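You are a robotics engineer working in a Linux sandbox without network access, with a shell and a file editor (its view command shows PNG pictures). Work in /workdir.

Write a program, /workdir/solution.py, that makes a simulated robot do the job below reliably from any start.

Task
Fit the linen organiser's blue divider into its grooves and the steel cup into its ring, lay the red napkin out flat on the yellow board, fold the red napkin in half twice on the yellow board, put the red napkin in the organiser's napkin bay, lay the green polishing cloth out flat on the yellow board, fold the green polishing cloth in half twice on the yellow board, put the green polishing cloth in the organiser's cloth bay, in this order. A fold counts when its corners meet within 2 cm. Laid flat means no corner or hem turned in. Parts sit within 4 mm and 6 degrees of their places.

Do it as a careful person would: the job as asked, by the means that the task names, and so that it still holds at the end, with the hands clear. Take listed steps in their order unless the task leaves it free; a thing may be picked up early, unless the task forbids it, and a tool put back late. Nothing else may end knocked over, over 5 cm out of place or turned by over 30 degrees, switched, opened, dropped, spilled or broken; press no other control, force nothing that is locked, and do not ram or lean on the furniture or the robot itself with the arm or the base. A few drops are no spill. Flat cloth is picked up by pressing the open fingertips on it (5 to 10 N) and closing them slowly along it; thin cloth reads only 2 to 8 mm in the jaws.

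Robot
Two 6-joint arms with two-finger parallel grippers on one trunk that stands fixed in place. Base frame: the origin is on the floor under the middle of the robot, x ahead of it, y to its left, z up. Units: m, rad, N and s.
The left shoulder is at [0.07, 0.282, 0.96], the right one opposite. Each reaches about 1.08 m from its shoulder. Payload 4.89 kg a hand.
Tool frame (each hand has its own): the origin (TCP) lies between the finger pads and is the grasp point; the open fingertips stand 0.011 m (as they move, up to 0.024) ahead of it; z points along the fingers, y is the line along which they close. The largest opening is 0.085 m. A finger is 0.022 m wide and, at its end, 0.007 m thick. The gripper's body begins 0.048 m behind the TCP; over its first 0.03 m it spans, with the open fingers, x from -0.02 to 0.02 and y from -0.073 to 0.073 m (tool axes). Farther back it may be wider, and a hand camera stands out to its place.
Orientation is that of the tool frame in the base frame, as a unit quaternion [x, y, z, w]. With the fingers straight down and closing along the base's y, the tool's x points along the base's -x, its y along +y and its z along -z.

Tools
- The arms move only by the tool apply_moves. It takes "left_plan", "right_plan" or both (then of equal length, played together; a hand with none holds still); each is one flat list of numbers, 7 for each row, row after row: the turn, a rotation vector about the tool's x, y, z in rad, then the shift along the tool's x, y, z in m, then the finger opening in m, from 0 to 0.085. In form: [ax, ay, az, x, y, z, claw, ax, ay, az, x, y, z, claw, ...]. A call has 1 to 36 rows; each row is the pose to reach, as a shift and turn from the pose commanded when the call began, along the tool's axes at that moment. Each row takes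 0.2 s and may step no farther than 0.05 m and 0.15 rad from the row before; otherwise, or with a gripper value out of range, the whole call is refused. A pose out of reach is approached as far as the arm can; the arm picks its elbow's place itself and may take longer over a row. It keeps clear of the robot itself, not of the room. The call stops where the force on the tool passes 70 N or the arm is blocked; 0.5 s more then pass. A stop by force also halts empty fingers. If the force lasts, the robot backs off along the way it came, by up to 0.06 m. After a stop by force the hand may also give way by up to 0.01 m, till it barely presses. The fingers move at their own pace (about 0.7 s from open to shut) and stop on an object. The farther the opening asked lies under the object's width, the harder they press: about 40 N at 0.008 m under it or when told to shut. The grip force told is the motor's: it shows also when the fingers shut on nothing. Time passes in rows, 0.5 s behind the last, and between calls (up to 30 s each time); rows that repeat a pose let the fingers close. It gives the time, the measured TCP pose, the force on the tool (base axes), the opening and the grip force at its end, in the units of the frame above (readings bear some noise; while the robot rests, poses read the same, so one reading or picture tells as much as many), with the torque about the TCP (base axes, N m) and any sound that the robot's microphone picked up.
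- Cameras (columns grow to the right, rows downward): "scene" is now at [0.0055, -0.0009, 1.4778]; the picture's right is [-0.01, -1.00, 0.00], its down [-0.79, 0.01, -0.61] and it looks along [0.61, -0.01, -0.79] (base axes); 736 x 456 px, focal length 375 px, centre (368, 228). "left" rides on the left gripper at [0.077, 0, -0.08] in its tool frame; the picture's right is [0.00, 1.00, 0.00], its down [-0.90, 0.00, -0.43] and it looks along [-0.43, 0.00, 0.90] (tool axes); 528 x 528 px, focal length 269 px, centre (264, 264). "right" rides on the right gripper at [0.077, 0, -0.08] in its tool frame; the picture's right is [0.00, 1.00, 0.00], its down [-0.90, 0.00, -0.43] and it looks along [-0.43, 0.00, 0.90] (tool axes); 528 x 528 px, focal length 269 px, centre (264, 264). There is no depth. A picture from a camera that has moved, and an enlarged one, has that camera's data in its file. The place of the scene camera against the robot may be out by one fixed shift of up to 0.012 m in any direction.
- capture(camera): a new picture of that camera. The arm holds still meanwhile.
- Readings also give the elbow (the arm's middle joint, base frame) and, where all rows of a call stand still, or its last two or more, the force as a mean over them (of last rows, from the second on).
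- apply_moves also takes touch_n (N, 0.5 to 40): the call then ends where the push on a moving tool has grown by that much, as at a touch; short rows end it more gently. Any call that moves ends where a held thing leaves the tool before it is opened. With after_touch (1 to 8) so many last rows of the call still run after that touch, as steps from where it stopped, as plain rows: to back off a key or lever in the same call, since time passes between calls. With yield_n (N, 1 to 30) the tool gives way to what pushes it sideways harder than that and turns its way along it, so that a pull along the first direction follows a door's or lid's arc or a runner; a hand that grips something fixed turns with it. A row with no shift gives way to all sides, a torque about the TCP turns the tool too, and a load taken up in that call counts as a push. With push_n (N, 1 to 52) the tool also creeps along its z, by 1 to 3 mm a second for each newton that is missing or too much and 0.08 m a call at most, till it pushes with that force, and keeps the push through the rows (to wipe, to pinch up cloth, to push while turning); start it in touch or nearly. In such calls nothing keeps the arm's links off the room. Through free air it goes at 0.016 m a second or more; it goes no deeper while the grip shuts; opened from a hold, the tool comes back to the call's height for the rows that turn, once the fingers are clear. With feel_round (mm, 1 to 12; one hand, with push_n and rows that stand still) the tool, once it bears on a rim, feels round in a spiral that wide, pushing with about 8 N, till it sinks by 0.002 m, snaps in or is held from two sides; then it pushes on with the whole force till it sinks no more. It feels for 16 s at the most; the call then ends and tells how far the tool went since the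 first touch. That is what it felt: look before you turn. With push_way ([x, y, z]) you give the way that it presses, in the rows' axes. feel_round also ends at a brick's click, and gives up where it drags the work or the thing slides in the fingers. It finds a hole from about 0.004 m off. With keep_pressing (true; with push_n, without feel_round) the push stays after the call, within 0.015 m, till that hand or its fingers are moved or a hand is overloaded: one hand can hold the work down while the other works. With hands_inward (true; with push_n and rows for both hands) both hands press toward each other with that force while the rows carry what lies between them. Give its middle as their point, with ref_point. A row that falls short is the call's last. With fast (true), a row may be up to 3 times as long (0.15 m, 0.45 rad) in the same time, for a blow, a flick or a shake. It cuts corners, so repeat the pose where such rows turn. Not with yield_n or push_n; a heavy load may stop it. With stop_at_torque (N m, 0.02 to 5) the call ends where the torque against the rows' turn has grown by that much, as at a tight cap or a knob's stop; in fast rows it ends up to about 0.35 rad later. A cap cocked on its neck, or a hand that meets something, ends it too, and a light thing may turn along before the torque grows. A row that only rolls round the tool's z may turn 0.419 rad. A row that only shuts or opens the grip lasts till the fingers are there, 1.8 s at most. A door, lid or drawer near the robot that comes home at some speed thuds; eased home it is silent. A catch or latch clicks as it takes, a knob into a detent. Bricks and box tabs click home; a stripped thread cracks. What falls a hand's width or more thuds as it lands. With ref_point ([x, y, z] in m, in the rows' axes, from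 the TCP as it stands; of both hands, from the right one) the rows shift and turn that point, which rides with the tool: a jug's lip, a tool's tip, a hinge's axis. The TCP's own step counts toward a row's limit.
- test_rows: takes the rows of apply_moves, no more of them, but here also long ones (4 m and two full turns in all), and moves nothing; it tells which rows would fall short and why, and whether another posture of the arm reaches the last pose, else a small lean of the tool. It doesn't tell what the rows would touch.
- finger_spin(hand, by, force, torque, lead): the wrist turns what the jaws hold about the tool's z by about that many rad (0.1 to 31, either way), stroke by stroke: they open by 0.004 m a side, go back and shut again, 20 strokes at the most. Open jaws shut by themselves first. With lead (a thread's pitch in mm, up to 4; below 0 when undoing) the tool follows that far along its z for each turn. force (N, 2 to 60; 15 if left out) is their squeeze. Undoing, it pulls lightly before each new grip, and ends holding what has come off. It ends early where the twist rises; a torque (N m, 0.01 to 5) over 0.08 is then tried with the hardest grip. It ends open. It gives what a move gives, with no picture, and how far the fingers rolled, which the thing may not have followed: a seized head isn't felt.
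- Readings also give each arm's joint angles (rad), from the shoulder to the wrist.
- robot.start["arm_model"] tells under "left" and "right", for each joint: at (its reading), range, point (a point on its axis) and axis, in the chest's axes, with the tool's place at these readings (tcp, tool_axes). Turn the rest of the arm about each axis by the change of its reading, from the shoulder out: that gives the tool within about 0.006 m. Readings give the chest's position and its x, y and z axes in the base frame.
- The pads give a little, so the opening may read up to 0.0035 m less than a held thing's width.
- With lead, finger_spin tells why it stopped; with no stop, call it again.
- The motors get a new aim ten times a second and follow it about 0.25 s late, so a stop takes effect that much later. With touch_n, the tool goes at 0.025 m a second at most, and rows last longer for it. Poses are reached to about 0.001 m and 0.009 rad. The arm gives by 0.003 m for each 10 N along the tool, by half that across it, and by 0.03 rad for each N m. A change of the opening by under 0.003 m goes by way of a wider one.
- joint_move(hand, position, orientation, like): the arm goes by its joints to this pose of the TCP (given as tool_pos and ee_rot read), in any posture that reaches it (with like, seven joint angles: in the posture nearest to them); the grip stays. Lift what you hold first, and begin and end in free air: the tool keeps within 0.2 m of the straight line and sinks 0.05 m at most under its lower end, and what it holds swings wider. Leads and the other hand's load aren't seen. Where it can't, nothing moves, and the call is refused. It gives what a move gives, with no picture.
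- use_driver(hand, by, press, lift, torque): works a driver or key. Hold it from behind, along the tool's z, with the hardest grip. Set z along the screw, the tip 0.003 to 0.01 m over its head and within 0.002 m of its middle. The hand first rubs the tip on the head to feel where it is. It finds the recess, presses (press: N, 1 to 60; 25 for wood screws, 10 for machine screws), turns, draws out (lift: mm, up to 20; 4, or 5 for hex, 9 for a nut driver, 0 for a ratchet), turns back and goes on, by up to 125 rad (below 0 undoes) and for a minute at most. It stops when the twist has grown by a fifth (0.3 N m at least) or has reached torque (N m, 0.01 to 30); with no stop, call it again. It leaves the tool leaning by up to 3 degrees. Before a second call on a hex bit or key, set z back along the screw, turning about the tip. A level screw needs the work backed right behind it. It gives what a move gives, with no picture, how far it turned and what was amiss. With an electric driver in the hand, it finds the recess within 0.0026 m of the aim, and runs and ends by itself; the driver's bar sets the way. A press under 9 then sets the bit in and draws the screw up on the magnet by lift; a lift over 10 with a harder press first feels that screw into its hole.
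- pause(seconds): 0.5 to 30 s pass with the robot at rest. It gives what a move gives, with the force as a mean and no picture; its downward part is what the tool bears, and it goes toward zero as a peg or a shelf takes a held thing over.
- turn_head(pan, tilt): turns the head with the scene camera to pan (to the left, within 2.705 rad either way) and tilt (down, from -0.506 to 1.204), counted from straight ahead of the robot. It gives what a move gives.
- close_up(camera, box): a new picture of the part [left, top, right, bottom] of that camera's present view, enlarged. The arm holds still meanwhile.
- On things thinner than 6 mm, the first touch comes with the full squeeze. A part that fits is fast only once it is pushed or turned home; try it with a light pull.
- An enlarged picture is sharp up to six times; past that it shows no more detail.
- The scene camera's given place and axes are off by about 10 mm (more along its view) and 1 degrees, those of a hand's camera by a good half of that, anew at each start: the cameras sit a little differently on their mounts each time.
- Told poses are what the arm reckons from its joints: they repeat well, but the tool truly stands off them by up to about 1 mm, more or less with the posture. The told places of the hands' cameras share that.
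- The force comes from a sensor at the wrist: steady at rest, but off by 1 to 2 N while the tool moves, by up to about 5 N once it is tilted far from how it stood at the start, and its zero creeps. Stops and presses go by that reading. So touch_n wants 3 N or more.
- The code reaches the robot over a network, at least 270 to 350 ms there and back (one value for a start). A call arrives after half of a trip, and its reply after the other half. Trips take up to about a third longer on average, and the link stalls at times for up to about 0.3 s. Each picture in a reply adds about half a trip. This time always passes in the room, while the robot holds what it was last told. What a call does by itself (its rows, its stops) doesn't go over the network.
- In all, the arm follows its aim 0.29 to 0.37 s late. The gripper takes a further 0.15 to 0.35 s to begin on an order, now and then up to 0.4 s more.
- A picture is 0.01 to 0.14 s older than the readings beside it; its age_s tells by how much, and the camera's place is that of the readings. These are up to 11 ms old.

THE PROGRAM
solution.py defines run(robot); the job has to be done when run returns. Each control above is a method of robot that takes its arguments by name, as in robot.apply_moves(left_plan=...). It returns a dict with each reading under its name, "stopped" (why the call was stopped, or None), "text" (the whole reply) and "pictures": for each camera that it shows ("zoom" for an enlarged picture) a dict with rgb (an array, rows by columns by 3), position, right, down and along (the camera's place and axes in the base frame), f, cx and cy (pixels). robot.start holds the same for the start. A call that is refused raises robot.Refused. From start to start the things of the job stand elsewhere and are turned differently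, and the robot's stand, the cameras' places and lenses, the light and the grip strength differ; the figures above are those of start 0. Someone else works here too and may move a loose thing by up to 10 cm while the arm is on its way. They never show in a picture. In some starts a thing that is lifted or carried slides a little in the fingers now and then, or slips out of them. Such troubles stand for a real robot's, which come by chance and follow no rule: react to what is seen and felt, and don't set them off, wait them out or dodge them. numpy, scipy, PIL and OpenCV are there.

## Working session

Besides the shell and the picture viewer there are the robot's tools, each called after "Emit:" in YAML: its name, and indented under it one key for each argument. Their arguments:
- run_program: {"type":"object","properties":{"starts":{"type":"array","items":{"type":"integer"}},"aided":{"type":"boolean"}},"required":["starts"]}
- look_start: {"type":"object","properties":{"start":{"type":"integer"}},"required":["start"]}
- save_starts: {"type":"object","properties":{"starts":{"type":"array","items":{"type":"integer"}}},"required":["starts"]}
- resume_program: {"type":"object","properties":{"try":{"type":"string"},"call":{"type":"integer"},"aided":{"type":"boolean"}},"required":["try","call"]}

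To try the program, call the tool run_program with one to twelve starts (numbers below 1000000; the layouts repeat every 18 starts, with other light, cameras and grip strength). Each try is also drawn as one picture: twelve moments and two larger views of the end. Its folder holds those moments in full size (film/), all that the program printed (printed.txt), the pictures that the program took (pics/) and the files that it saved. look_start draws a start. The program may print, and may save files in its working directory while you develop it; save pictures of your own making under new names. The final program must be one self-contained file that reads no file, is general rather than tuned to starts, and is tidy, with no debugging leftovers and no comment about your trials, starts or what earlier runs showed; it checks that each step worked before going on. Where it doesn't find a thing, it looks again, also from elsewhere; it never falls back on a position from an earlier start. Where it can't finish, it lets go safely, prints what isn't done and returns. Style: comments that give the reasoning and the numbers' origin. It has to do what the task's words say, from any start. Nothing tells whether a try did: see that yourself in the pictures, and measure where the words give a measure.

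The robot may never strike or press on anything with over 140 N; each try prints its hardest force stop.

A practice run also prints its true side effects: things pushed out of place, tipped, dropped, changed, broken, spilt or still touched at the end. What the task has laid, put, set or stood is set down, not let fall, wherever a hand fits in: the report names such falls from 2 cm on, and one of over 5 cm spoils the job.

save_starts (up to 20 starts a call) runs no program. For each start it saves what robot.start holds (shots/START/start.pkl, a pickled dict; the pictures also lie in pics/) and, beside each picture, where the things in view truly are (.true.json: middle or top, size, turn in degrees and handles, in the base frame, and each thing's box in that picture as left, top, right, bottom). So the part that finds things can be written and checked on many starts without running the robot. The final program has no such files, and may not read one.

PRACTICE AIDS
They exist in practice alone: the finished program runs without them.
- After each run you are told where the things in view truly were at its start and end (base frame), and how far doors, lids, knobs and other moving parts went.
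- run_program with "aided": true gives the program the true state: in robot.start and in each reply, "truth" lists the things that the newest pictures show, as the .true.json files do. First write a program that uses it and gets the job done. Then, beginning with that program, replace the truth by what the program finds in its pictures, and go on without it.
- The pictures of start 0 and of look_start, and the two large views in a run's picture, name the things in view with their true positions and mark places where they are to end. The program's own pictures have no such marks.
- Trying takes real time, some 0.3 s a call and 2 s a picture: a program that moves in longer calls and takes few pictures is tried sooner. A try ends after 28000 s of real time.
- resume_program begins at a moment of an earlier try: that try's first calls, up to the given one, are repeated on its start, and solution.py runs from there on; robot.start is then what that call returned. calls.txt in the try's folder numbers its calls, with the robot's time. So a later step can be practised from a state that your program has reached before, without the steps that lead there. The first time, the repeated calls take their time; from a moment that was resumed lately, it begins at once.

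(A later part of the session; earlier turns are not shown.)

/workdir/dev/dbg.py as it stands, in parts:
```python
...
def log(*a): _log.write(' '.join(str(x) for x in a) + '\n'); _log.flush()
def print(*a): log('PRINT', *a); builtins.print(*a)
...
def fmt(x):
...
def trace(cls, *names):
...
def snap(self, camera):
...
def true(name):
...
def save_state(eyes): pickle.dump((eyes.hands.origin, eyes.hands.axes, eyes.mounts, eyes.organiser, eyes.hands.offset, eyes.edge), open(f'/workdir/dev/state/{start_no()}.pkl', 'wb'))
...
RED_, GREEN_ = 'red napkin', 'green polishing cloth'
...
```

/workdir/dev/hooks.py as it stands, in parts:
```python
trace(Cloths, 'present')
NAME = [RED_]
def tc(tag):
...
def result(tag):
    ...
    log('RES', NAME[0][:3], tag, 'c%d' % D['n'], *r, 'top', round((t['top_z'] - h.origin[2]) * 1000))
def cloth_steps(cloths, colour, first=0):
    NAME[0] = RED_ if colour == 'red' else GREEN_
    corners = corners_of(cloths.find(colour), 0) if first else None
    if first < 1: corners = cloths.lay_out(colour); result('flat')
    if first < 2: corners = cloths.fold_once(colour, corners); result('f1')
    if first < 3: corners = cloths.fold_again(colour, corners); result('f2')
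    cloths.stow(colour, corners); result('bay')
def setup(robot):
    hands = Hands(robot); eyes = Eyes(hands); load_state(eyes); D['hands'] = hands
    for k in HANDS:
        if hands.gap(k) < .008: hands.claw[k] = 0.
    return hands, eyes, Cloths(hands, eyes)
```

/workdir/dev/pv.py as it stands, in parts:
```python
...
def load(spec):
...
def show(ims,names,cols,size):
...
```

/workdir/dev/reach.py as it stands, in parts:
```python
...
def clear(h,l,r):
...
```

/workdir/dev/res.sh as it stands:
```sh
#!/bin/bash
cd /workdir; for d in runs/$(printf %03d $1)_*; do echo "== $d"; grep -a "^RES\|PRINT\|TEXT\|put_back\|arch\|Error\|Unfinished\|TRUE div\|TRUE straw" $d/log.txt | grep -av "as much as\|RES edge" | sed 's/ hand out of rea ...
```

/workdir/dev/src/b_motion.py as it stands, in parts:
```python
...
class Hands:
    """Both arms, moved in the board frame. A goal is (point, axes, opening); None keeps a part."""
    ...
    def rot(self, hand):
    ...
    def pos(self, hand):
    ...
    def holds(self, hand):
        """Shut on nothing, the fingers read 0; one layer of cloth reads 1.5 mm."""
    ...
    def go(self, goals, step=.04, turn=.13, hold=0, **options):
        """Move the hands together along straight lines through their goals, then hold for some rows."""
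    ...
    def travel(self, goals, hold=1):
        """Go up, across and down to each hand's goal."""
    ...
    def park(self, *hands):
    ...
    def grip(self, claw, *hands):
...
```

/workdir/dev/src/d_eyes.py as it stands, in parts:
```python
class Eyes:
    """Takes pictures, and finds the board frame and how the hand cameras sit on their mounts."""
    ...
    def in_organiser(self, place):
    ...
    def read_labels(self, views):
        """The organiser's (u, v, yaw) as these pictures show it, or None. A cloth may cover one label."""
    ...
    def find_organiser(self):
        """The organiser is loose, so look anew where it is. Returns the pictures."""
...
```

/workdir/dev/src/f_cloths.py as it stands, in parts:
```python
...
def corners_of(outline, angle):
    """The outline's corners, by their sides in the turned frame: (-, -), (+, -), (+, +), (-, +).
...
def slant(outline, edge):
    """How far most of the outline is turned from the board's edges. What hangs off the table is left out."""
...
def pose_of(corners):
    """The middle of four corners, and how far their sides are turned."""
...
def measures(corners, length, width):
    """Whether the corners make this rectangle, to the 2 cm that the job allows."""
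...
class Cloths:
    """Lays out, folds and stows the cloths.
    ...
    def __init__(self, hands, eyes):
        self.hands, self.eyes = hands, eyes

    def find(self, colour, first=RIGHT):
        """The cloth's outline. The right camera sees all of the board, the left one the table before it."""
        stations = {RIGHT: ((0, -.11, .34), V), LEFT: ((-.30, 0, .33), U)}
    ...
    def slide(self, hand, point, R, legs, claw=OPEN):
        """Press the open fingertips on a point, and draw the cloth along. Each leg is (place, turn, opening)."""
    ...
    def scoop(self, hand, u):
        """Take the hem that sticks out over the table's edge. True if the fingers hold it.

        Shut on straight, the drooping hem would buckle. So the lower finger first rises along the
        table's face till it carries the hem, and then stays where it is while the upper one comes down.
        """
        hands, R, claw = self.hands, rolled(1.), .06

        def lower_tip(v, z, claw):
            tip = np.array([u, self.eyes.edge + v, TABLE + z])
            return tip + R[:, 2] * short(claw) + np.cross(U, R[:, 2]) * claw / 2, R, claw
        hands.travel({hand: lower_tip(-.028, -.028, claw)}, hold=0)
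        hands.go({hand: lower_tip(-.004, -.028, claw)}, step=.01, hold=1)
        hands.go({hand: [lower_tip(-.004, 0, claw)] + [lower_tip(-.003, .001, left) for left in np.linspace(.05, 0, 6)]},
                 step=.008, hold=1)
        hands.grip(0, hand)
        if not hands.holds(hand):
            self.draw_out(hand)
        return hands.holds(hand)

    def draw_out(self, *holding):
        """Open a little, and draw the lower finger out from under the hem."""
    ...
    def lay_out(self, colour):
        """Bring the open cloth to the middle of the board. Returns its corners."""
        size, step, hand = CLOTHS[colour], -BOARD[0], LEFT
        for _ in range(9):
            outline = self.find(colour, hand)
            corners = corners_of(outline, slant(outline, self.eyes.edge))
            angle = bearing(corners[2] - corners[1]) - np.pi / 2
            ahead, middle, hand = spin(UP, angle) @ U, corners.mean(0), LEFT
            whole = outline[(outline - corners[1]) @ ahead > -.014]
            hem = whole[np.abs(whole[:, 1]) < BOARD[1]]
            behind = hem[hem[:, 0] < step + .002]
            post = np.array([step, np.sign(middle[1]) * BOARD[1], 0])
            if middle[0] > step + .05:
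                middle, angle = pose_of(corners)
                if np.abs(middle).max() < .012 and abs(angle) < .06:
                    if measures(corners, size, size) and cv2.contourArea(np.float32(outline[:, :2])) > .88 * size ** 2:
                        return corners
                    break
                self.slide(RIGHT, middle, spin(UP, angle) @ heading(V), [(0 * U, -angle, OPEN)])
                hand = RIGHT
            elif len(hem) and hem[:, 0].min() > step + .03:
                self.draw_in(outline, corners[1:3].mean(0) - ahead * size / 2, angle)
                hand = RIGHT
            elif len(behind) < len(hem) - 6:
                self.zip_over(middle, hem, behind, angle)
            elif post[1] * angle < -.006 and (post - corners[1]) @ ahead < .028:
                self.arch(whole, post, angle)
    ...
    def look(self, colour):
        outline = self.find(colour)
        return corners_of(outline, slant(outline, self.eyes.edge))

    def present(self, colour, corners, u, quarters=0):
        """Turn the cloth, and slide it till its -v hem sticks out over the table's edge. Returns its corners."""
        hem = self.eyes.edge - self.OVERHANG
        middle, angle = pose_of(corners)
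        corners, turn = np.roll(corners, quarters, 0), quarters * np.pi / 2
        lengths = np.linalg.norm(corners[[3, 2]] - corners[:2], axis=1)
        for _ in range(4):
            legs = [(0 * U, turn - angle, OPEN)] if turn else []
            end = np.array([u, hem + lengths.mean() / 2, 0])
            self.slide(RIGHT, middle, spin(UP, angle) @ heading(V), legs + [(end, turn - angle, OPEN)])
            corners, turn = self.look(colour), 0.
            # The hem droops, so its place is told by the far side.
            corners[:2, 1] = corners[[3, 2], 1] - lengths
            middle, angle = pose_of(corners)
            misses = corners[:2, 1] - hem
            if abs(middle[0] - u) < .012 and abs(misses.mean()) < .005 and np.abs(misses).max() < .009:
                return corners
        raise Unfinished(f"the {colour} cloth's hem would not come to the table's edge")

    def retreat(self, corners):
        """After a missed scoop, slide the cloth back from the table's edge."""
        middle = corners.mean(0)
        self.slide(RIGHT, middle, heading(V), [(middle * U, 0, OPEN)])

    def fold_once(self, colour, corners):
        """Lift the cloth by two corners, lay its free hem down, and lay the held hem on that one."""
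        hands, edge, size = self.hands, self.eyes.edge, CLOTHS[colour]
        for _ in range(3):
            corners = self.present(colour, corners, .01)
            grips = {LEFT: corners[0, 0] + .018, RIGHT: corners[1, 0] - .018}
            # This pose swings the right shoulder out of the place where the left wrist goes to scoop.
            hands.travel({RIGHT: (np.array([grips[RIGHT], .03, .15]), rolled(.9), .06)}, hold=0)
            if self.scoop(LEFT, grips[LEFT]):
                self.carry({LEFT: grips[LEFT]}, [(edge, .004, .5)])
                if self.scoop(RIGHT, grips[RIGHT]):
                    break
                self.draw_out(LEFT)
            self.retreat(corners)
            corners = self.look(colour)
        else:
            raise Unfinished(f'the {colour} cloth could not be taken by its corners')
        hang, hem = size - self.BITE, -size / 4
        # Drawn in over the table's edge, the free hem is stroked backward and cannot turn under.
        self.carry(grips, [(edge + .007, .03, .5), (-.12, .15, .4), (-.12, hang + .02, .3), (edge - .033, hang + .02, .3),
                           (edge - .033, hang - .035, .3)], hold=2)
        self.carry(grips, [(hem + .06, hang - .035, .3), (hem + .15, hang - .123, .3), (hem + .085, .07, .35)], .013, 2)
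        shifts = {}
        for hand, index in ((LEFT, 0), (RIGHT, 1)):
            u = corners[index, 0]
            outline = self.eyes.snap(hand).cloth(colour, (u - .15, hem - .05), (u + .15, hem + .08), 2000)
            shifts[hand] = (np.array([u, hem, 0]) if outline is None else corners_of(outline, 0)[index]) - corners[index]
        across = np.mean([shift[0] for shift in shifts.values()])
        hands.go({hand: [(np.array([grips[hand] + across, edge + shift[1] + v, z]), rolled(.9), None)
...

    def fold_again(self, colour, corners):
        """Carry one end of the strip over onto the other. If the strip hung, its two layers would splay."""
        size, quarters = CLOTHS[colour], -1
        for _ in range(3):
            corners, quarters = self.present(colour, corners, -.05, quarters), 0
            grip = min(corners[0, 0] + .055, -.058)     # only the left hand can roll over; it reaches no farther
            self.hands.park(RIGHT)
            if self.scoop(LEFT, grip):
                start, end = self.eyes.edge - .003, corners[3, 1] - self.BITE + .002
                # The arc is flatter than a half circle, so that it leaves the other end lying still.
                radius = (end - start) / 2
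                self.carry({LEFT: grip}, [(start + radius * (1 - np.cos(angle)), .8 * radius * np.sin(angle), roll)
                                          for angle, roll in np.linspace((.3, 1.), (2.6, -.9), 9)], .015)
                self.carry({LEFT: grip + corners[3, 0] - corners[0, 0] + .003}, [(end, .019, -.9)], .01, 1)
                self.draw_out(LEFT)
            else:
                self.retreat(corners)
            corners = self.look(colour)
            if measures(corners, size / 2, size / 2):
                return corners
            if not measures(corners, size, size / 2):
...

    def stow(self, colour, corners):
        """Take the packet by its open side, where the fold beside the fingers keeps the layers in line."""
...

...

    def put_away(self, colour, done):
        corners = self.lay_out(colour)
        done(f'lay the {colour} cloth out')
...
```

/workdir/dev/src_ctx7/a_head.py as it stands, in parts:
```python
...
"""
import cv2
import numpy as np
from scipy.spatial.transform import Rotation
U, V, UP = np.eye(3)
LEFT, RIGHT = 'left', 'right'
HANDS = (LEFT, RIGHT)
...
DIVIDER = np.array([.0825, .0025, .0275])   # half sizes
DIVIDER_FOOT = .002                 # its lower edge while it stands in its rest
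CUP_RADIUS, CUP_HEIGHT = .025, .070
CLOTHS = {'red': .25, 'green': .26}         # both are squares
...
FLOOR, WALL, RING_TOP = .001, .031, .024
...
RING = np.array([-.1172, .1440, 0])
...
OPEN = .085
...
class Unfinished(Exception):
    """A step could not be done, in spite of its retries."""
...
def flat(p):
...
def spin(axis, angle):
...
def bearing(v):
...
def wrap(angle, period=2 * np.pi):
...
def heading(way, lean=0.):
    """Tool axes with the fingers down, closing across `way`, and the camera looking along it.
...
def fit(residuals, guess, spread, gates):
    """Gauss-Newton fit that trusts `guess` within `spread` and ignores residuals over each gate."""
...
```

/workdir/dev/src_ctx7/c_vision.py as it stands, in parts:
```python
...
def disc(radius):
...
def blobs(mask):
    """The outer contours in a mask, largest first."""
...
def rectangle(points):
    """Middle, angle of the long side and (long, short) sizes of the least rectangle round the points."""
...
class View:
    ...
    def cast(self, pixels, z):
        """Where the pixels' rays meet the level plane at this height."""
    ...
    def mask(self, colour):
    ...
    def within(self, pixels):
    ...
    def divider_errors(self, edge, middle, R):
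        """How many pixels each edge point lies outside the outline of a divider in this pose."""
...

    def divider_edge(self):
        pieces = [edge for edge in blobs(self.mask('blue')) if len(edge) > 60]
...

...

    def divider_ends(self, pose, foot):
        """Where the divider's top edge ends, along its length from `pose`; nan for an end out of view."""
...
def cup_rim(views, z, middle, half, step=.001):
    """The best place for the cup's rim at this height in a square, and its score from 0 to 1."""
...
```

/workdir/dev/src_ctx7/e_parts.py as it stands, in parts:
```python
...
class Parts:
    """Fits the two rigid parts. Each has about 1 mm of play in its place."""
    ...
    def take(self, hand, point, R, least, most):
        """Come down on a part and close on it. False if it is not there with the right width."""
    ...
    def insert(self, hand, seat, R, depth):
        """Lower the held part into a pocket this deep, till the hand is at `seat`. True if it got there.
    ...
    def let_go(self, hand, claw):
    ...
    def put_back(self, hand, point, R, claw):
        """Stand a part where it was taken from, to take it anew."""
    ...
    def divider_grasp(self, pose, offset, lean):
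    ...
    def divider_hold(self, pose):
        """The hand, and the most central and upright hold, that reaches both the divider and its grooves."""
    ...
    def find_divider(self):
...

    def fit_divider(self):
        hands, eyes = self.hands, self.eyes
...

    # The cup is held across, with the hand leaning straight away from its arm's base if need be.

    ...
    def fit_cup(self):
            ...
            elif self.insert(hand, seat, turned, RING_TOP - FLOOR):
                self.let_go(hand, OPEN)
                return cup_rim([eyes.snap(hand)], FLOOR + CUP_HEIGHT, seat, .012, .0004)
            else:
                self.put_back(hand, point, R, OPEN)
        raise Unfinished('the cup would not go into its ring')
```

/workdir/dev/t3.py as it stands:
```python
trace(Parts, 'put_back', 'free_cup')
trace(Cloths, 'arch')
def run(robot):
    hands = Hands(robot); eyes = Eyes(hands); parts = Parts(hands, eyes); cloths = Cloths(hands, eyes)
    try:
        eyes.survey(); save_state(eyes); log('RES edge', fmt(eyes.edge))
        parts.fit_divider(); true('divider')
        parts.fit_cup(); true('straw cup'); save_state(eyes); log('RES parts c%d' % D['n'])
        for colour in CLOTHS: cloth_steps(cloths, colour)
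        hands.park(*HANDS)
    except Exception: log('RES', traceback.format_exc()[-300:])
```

```bash
cd /workdir/dev; python3 - <<'EOF'
p='src/f_cloths.py'; s=open(p).read()
s=s[:s.index("\n    def put_away")]
s=s.replace('''        self.hands, self.eyes = hands, eyes

    def find''','''        self.hands, self.eyes = hands, eyes
        self.corners = None     # of the cloth in work, as last seen

    def find''')
s=s.replace('''"""Bring the open cloth to the middle of the board. Returns its corners."""''','''"""Bring the open cloth to the middle of the board."""''')
s=s.replace('''size ** 2:
                        return corners
''','''size ** 2:
                        self.corners = corners
                        return
''')
s=s.replace('''        outline = self.find(colour)
        return corners_of(outline, slant(outline, self.eyes.edge))
''','''        outline = self.find(colour)
        self.corners = corners_of(outline, slant(outline, self.eyes.edge))
        return self.corners
''')
s=s.replace("def present(self, colour, corners, u, quarters=0):","def present(self, colour, u, quarters=0):")
s=s.replace('''        middle, angle = pose_of(corners)
        corners, turn = np.roll(corners, quarters, 0), quarters * np.pi / 2
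''','''        middle, angle = pose_of(self.corners)
        corners, turn = np.roll(self.corners, quarters, 0), quarters * np.pi / 2
''')
s=s.replace('''    def retreat(self, corners):
        """After a missed scoop, slide the cloth back from the table's edge."""
        middle = corners.mean(0)
        self.slide(RIGHT, middle, heading(V), [(middle * U, 0, OPEN)])
''','''    def retreat(self, colour):
        """After a missed scoop, slide the cloth back from the table's edge, to measure it anew."""
        middle = self.look(colour).mean(0)
        self.slide(RIGHT, middle, heading(V), [(middle * U, 0, OPEN)])
        self.look(colour)
''')
s=s.replace("def fold_once(self, colour, corners):","def fold_once(self, colour):").replace("def fold_again(self, colour, corners):","def fold_again(self, colour):").replace("def stow(self, colour, corners):","def stow(self, colour):")
s=s.replace("self.present(colour, corners, ","self.present(colour, ")
s=s.replace('''            self.retreat(corners)
            corners = self.look(colour)
        else:''','''            self.retreat(colour)
        else:''')
s=s.replace('''        corners = self.look(colour)
        if not measures(corners, size, size / 2):
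            raise Unfinished(f"the {colour} cloth's first fold is not true")
        return corners
''','''        if not measures(self.look(colour), size, size / 2):
            raise Unfinished(f"the {colour} cloth's first fold is not true")
''')
s=s.replace('''                self.draw_out(LEFT)
            else:
                self.retreat(corners)
            corners = self.look(colour)
            if measures(corners, size / 2, size / 2):
                return corners
            if not measures(corners, size, size / 2):
                break
''','''                self.draw_out(LEFT)
                if measures(self.look(colour), size / 2, size / 2):
                    return
            self.retreat(colour)
            if not measures(self.corners, size, size / 2):
                break
''')
s=s.replace('''        if not hands.holds(hand):
            self.draw_out(hand)
        return hands.holds(hand)
''','''        if hands.holds(hand):
            return True
        self.draw_out(hand)
        return False
''')
open(p,'w').write(s+'\n')

open('src/g_run.py','w').write('''# ---------------------------------------------------------------- the job

def withdraw(hands):
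    """Set down on the board whatever a hand still holds, and take both hands clear."""
    for hand, u in ((RIGHT, .08), (LEFT, -.08)):
        if hands.holds(hand):
            hands.travel({hand: (U * u + UP * hands.CLEAR, hands.rot(hand), 0.)})
            hands.go({hand: (U * u, None, None)}, step=.005, touch_n=5)
            hands.grip(OPEN, hand)
        hands.park(hand)


def run(robot):
    hands = Hands(robot)
    eyes = Eyes(hands)
    parts, cloths = Parts(hands, eyes), Cloths(hands, eyes)
    steps = [('find the board and the organiser', eyes.survey),
             ('fit the divider', parts.fit_divider), ('fit the cup', parts.fit_cup)]
    for colour in CLOTHS:
        steps += [(f'{verb} the {colour} cloth', partial(step, colour))
                  for verb, step in (('lay out', cloths.lay_out), ('fold', cloths.fold_once),
                                     ('fold again', cloths.fold_again), ('put away', cloths.stow))]
    for done, (_, step) in enumerate(steps):
        try:
            step()
        except (Unfinished, robot.Refused) as reason:
            print(f'Stopped: {reason}. Not done: ' + ', '.join(name for name, _ in steps[done:]) + '.')
            break
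    try:
        if eyes.organiser is not None:      # before that there is no board frame, and nothing is held
            withdraw(hands)
    except (Unfinished, robot.Refused) as reason:
        print(f'The hands could not be taken clear: {reason}.')
''')
p='src/a_head.py'; s=open(p).read()
open(p,'w').write(s.replace('"""\nimport cv2','"""\nfrom functools import partial\n\nimport cv2'))

p='src/c_vision.py'; s=open(p).read()
old=s[s.index("    def divider_edge(self):"):s.index("    def divider_ends")]
new='''    def divider_near(self, guess, foot, spread):
        """The (u, v, yaw) of an upright divider with its lower edge at `foot`, and how many points fit it."""
        pieces = [edge for edge in blobs(self.mask('blue')) if len(edge) > 60]
        edge = self.within(np.vstack(pieces + [np.zeros((0, 2))]))

        def errors(x):
            return self.divider_errors(edge, flat(x) + UP * (foot + DIVIDER[2]), spin(UP, x[2]))
        pose = fit(errors, guess, spread, (30, 20, 12, 8, 5, 3, 3, 3))
        return pose, (np.abs(errors(pose)) < 2).sum()

    def upright_divider(self, foot):
        """The (u, v, yaw) of the divider, standing with its lower edge at this height, or None."""
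        best = 0, None
        for piece in blobs(self.mask('blue'))[:3]:
            middle, yaw, size = rectangle(self.cast(piece, foot + 2 * DIVIDER[2]))
            if not .09 < size[0] < .22:
                continue
            # Cast on the plane of the top edge, the side face falls toward the camera.
            away = spin(UP, yaw) @ V
            away *= np.sign(away @ (middle - self.place))
            middle = middle + away * (size[1] / 2 - DIVIDER[1])
            pose, count = self.divider_near([*middle[:2], yaw], foot, [.03, .03, .2])
            best = max(best, (count / len(piece), pose), key=lambda b: b[0])
        # The face that the yellow board lights may not show as blue, and then half the outline fits.
        return best[1] if best[0] > .33 else None

'''
open(p,'w').write(s.replace(old,new))

p='src/e_parts.py'; s=open(p).read()
old=s[s.index("    def fit_divider(self):"):s.index("    # The cup is held across")]
new='''    def divider_miss(self, hand, guess, foot):
        """The (u, v, yaw) from the divider to its grooves, or None. One picture shows both, so its errors cancel."""
        view = self.eyes.snap(hand)
        organiser = self.eyes.read_labels([view])
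        pose, count = view.divider_near(guess, foot, [.0001, .005, .05])
        end = view.divider_ends(pose, foot)[1]      # the fingers may hide the other one
        if organiser is None or count < 150 or not abs(end - DIVIDER[0]) < .02:
            return None
        return organiser - pose - spin(UP, pose[2]) @ U * (end - DIVIDER[0])

    def seat_divider(self, hand, offset, lean):
        """Carry the divider over its grooves, a little above the walls, and lower it in. True if it went in."""
        hands, aim, rise = self.hands, self.eyes.organiser.copy(), WALL + .008
        height = hands.pos(hand)[2] + FLOOR - DIVIDER_FOOT
        hands.go({hand: (hands.pos(hand) + UP * rise, None, None)}, step=.025)
        for _ in range(3):
            seat, R = self.divider_grasp(aim, offset, lean)
            seat[2] = height
            hands.go({hand: (seat + UP * rise, R, None)}, step=.025, hold=3)
            miss = self.divider_miss(hand, aim, FLOOR + rise) if hands.holds(hand) else None
            if miss is None:
                return False
            # The hand stands up to 1 mm off its goal, and `insert` will take that out.
            miss[:2] -= (seat - hands.pos(hand))[:2]
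            aim += miss
            if np.abs(miss / [.005, .005, .02]).max() < 1:
                return self.insert(hand, seat + flat(miss), R, WALL - FLOOR)
        return False

    def fit_divider(self):
        hands, eyes = self.hands, self.eyes
        pose = None
        for _ in range(8):
            pose = self.find_divider() if pose is None else pose
            hand, offset, lean = self.divider_hold(pose)
            hands.park(*set(HANDS) - {hand})
            point, R = self.divider_grasp(pose, offset, lean)
            hands.travel({hand: (point + UP * self.HOVER, R, .06)})
            view = eyes.snap(hand)
            aim, pose = pose, view.upright_divider(DIVIDER_FOOT)
            if pose is None or np.linalg.norm((pose - aim)[:2]) > .01:
                continue
            ends = view.divider_ends(pose, DIVIDER_FOOT)
            if abs(ends[1] - ends[0] - 2 * DIVIDER[0]) < .005:
                pose += spin(UP, pose[2]) @ U * ends.mean()
            point, R = self.divider_grasp(pose, offset, lean)
            if not self.take(hand, point, R, .001, .008):
                continue
            point, R = hands.pos(hand), hands.rot(hand)
            if self.seat_divider(hand, (point - flat(pose)) @ spin(UP, pose[2]) @ U, lean):
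                self.let_go(hand, .04)
                miss = self.divider_miss(hand, eyes.organiser, FLOOR)
                if miss is not None and np.abs(miss / [.004, .004, .1]).max() < 1:
                    return
            elif hands.holds(hand):
                self.put_back(hand, point, R, .06)
            eyes.find_organiser()
            pose = None
        raise Unfinished('the divider would not go into its grooves')

'''
s=s.replace(old,new)
s=s.replace('''                self.let_go(hand, OPEN)
                return cup_rim([eyes.snap(hand)], FLOOR + CUP_HEIGHT, seat, .012, .0004)
''','''                self.let_go(hand, OPEN)
                place, score = cup_rim([eyes.snap(hand)], FLOOR + CUP_HEIGHT, seat, .012, .0004)
                eyes.find_organiser()
                if score > .45 and np.linalg.norm(place - eyes.in_organiser(RING)) < .005:
                    return
''')
s=s.replace('''        self.hands.park(RIGHT)
        for middle, half in (((-.11, .17), .14), ((-.1, .05), .25)):
            views = [self.eyes.look(LEFT, (middle[0] - .06, middle[1] + side, .16 + half), U) for side in (-.05, .03)]
''','''        for hand, middle, half in ((LEFT, (-.11, .17), .14), (LEFT, (-.1, .05), .25), (RIGHT, (.18, .05), .18)):
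            self.hands.park(*set(HANDS) - {hand})
            views = [self.eyes.look(hand, (middle[0] - .06, middle[1] + side, .16 + half), U) for side in (-.05, .03)]
''')
open(p,'w').write(s)

p='hooks.py'; s=open(p).read()
s=s.replace("trace(Cloths, 'present')\n","")
s=s[:s.index("def cloth_steps")]+'''def results(name, tag):
    f = getattr(Cloths, name)
    def w(self, colour):
        NAME[0] = RED_ if colour == 'red' else GREEN_
        try: f(self, colour)
        finally: result(tag)
    setattr(Cloths, name, w)
STEPS = ('lay_out', 'fold_once', 'fold_again', 'stow')
for n_, t_ in zip(STEPS, ('flat', 'f1', 'f2', 'bay')): results(n_, t_)
def cloth_steps(cloths, colour, first=0):
    if first: cloths.look(colour)
    for n in STEPS[first:]: getattr(cloths, n)(colour)
'''+s[s.index("def setup"):]
open(p,'w').write(s)
open('t3.py','w').write('''trace(Parts, 'put_back', 'free_cup', 'divider_miss', 'insert')
trace(Cloths, 'arch', 'zip_over', 'retreat')
def then(cls, name, g):
    f = getattr(cls, name)
    def w(self): f(self); g(self)
    setattr(cls, name, w)
then(Eyes, 'survey', lambda e: (save_state(e), log('RES edge', fmt(e.edge), fmt(e.hands.offset[LEFT]))))
then(Parts, 'fit_divider', lambda p: true('divider'))
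then(Parts, 'fit_cup', lambda p: (true('straw cup'), save_state(p.eyes), log('RES parts c%d' % D['n'])))
_run = run
def run(robot):
    try: _run(robot)
    except Exception: log('RES', traceback.format_exc()[-500:])
''')
EOF
./mk.sh dbg.py hooks.py t3.py; python3 - <<'EOF'
from pv import *
import re
class E: read_labels=Eyes.read_labels
def tr(v,n):
    t=v.T.get(n); return np.r_[v.loc(t.get('centre') or t['top']),wrap(np.radians(t['yaw'])-bearing(v.Q[:,0]),np.pi)]
for d in sorted(glob.glob('/workdir/runs/0[345][85]_*')):
    run,start=map(int,re.findall(r'(\d+)_start(\d+)',d)[0])
    if run not in (38,48): continue
    prev=None
    for f in sorted(glob.glob(d+'/v0[3-9]*.pkl')):
        v=load(f'{run}:{start}:{int(f[-7:-4])}')
        if 'divider' not in v.T: continue
        D=tr(v,'divider')
        if D[0]<.2: continue
        v.outlines={}; e=E(); e.snap=lambda h:v; p=Parts(None,e)
        O=tr(v,"organiser's napkin bay")/2+tr(v,"organiser's cloth bay")/2
        foot=.040 if D[2]>.06 else FLOOR
        m=p.divider_miss(0,np.array([.26,.037,0]),foot); c=v.divider_near(np.array([.26,.037,0]),foot,[.0001,.005,.05])[1]
        print(start,v.camera[0],foot,c,None if m is None else m*1000,'true',(O-D)[[0,1,3]]*1000,end=' || ')
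        if foot==FLOOR: break
    print()
EOF
```

```text
ok
126 r 0.04 535 [ 0.8  0.  -6.9] true [ 0.7 -0.   0. ] || 126 r 0.001 456 [-0.3 -0.4  6.8] true [-0.  -0.7  0. ] || 
127 l 0.04 689 [-0.1 -1.7  0.7] true [-0.7 -1.4  0. ] || 127 l 0.001 465 [-0.9 -0.4  0.2] true [-1.4 -0.7  0. ] || 
128 r 0.04 694 [ 0.  -1.7 -2.6] true [-0.7 -1.4  0. ] || 128 r 0.001 572 [-0.8 -0.3  2.7] true [-0.7  0.   0. ] || 
129 r 0.04 690 [-1.  -0.8  6.7] true [-1.4 -0.7  0. ] || 129 r 0.001 548 [ 0.4 -0.4  2.6] true [-0.  -0.7  0. ] || 
131 r 0.04 586 [-1.1 -0.4  1.6] true [-0.7 -1.4  0. ] || 131 r 0.001 517 [-1.4 -0.1  8.4] true [-0.7  0.   0. ] || 
133 r 0.04 601 [-1.2 -0.5 -2.9] true [-0.7 -1.4  0. ] || 133 r 0.001 535 [-1.1 -0.3  2.1] true [-0.  -0.7  0. ] || 
134 l 0.04 630 [-3.4  0.7  2.5] true [-3.5  1.4  0. ] || 134 l 0.001 449 [ 0.1  0.7 -2.7] true [-1.4  0.7  0. ] || 
135 l 0.04 610 [ 6.4 -1.2  1.5] true [-0.  -0.7  0. ] || 135 l 0.001 567 [-0.1 -1.3 -0.1] true [-0.  -0.7  0. ] || 
137 r 0.04 702 [-0.8 -2.  -1.9] true [-1.1 -2.5  0. ] || 137 r 0.001 549 [-1.9 -0.5  2.9] true [-0.7  0.   0. ] || 
138 r 0.04 687 [-0.6 -0.2 -2.5] true [-0.7 -0.   0. ] || 138 r 0.001 566 [0.5 0.5 3.2] true [-0.   0.7  0. ] || 
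141 r 0.04 676 [-0.  -0.5  0.9] true [-0.  -0.7  0. ] || 141 r 0.001 549 [ 0.3 -0.4  6.3] true [-0.  -0.7  0. ] || 
142 r 0.04 529 [ 0.9  0.8 10.9] true [0.7 1.4 0. ] || 142 r 0.001 563 [-0.7 -0.4  3.2] true [-0.7 -0.   0. ] || 
144 r 0.04 612 [-0.2 -0.8  3.2] true [-0.  -0.7  0. ] || 144 r 0.001 573 [-0.6 -0.5  0.7] true [-0.  -0.7  0. ] || 
147 r 0.04 584 [0.3 1.5 2.1] true [-0.7  1.4  0. ] || 147 r 0.001 484 [-1.3 -0.4  7.9] true [-1.4 -0.7  0. ] || 
149 r 0.04 656 [-0.5  0.  -3.1] true [-0.7  0.   0. ] || 149 r 0.001 554 [-0.8 -0.4  4.4] true [-0.  -0.7  0. ] || 
152 l 0.04 808 [2.7 0.  5.5] true [1.4 0.7 0. ] || 152 l 0.001 543 [-0.  -0.9  0.9] true [-0.  -0.7  0. ] || 
154 l 0.04 192 None true [-4.2  0.7  0. ] || 154 l 0.001 604 [-0.9  0.5  0. ] true [-0.7  0.   0. ] || 
157 l 0.04 716 [-1.4 -0.2 -6.2] true [-2.8 -0.7  0. ] || 157 l 0.001 574 [-0.6 -0.1  0.2] true [-1.4  0.7  0. ] || 
```

```bash
cd /workdir/dev; python3 - <<'EOF'
from pv import *
ims=[];names=[]
for run,start in ((38,135),(48,154),(48,152)):
    for f in sorted(glob.glob(f'/workdir/runs/{run:03d}_start{start}/v0[3-9]*.pkl')):
        v=load(f'{run}:{start}:{int(f[-7:-4])}')
        t=v.T.get('divider')
        if t and v.loc(t['centre'])[0]>.2:
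            print(start,v.loc(t['centre'])*1000,t['tilt'],v.place*1000)
            for sp in ([.0001,.005,.05],[.0001,.02,.05],[.002,.02,.05]):
                pose,c=v.divider_near(np.array([.26,.037,0]),.04,sp); print('  ',pose*1000,c,v.divider_ends(pose,.04)*1000)
            im=v.rgb.copy(); m=v.mask('blue'); im[m&~cv2.erode(np.uint8(m),disc(1)).astype(bool)]=(255,0,255)
            ims.append(im); names.append(str(start)); break
show(ims,names,3,528)
EOF
```

```text
135 [260.2  36.8  65.3] 4 [242.5  37.  200.3]
   [260.   35.9  -0.4] 610 [-81.8  75.2]
   [260.   35.9  -0.4] 610 [-81.8  75.2]
   [261.2  35.9  -0.5] 622 [-83.  74.]
154 [263.2  37.3  68.3] 0 [275.7  41.7 186. ]
   [260.   38.6 -24.4] 192 [ nan -7.2]
   [260.   38.6 -24.3] 192 [nan -7.]
   [260.1  38.6 -24.4] 192 [ nan -7.2]
152 [258.2  34.9  65.9] 0 [213.7  34.8 181.3]
   [260.   34.   -4.3] 808 [-80.4  80. ]
   [260.   34.   -4.3] 809 [-80.4  80. ]
   [259.7  34.   -4.3] 806 [-80.2  80.2]
```

View /tmp/m.png

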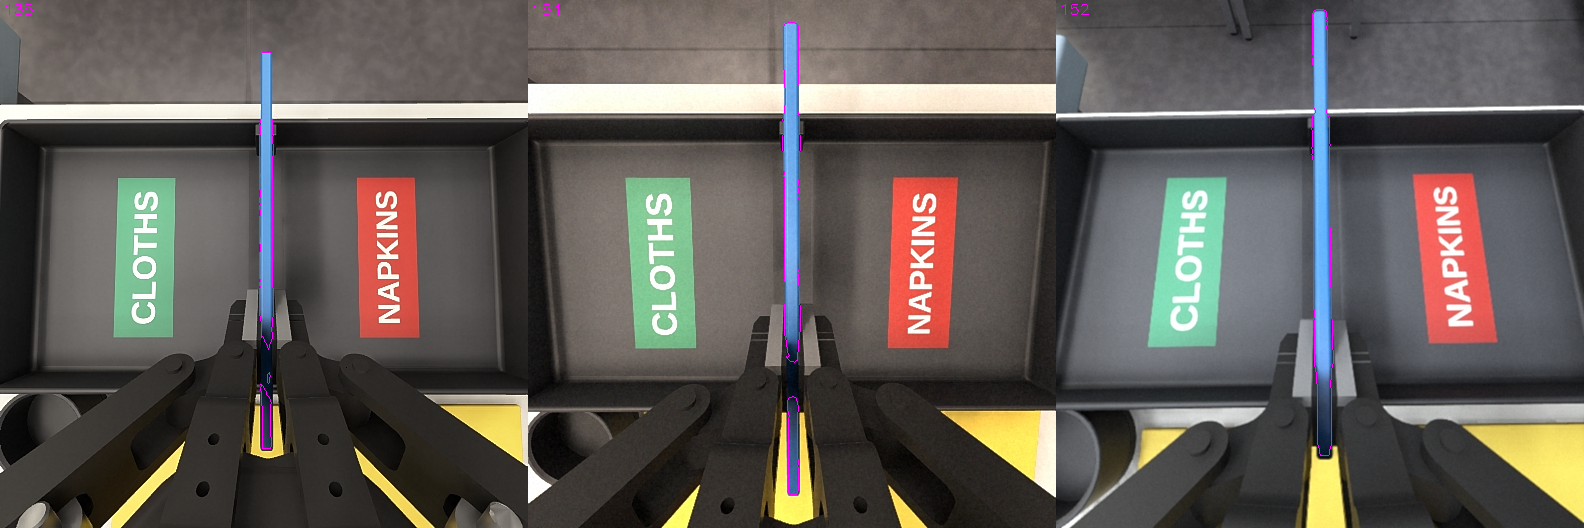

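```bash
cd /workdir/dev; cp src_ctx7/c_vision.py src/c_vision.py; python3 - <<'EOF'
p='src/e_parts.py'; s=open(p).read()
old=s[s.index("    def divider_miss("):s.index("    def fit_divider(self):")]
new='''    def seat_divider(self, hand, offset, lean):
        """Carry the divider over its grooves, a little above the walls, and lower it in. True if it went in."""
        hands, eyes, rise = self.hands, self.eyes, UP * (WALL + .008)
        height = hands.pos(hand)[2] + FLOOR - DIVIDER_FOOT
        hands.go({hand: (hands.pos(hand) + rise, None, None)}, step=.025)
        for _ in range(3):
            seat, R = self.divider_grasp(eyes.organiser, offset, lean)
            seat[2] = height
            hands.go({hand: (seat + rise, R, None)}, step=.025, hold=2)
            seen = eyes.read_labels([eyes.snap(hand)])
            if seen is None or not hands.holds(hand):
                return False
            if np.abs((seen - eyes.organiser) / [.004, .004, .03]).max() < 1:
                return self.insert(hand, seat, R, WALL - FLOOR)
            eyes.organiser = seen       # it has been moved
        return False

    def divider_seated(self, hand):
        """Whether the divider's top edge runs between the labels and ends where it should."""
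        view = self.eyes.snap(hand)
        seen = self.eyes.read_labels([view])
        return seen is not None and abs(view.divider_ends(seen, FLOOR)[1] - DIVIDER[0]) < .004

'''
s=s.replace(old,new)
s=s.replace('''                miss = self.divider_miss(hand, eyes.organiser, FLOOR)
                if miss is not None and np.abs(miss / [.004, .004, .1]).max() < 1:
                    return
''','''                if self.divider_seated(hand):
                    return
''')
open(p,'w').write(s)
EOF
sed -i "s/'divider_miss', 'insert'/'divider_seated', 'insert'/" t3.py; sed -i 's/put_back\\|arch/put_back\\|retreat\\|-> False\\|arch/' res.sh
./mk.sh dbg.py hooks.py t3.py; python3 - <<'EOF'
from pv import *
import re
class E: read_labels=Eyes.read_labels
for d in sorted(glob.glob('/workdir/runs/0[345][85]_*')):
    run,start=map(int,re.findall(r'(\d+)_start(\d+)',d)[0])
    if run not in (38,48): continue
    for f in sorted(glob.glob(d+'/v0[3-9]*.pkl')):
        v=load(f'{run}:{start}:{int(f[-7:-4])}')
        t=v.T.get('divider')
        if not t: continue
        D=v.loc(t['centre'])
        if D[0]<.2 or D[2]>.06: continue
        v.outlines={}; s=E().read_labels([v]); print(start,'%.1f'%((v.divider_ends(s,FLOOR)[1]-DIVIDER[0])*1000),end=' | '); break
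EOF
```

```text
ok
126 0.3 | 127 0.9 | 128 0.7 | 129 -0.5 | 131 1.3 | 133 1.1 | 134 -0.1 | 135 -0.1 | 137 1.9 | 138 -0.5 | 141 -0.5 | 142 0.7 | 144 0.5 | 147 1.1 | 149 0.9 | 152 -0.1 | 154 0.9 | 157 0.5 | 
```

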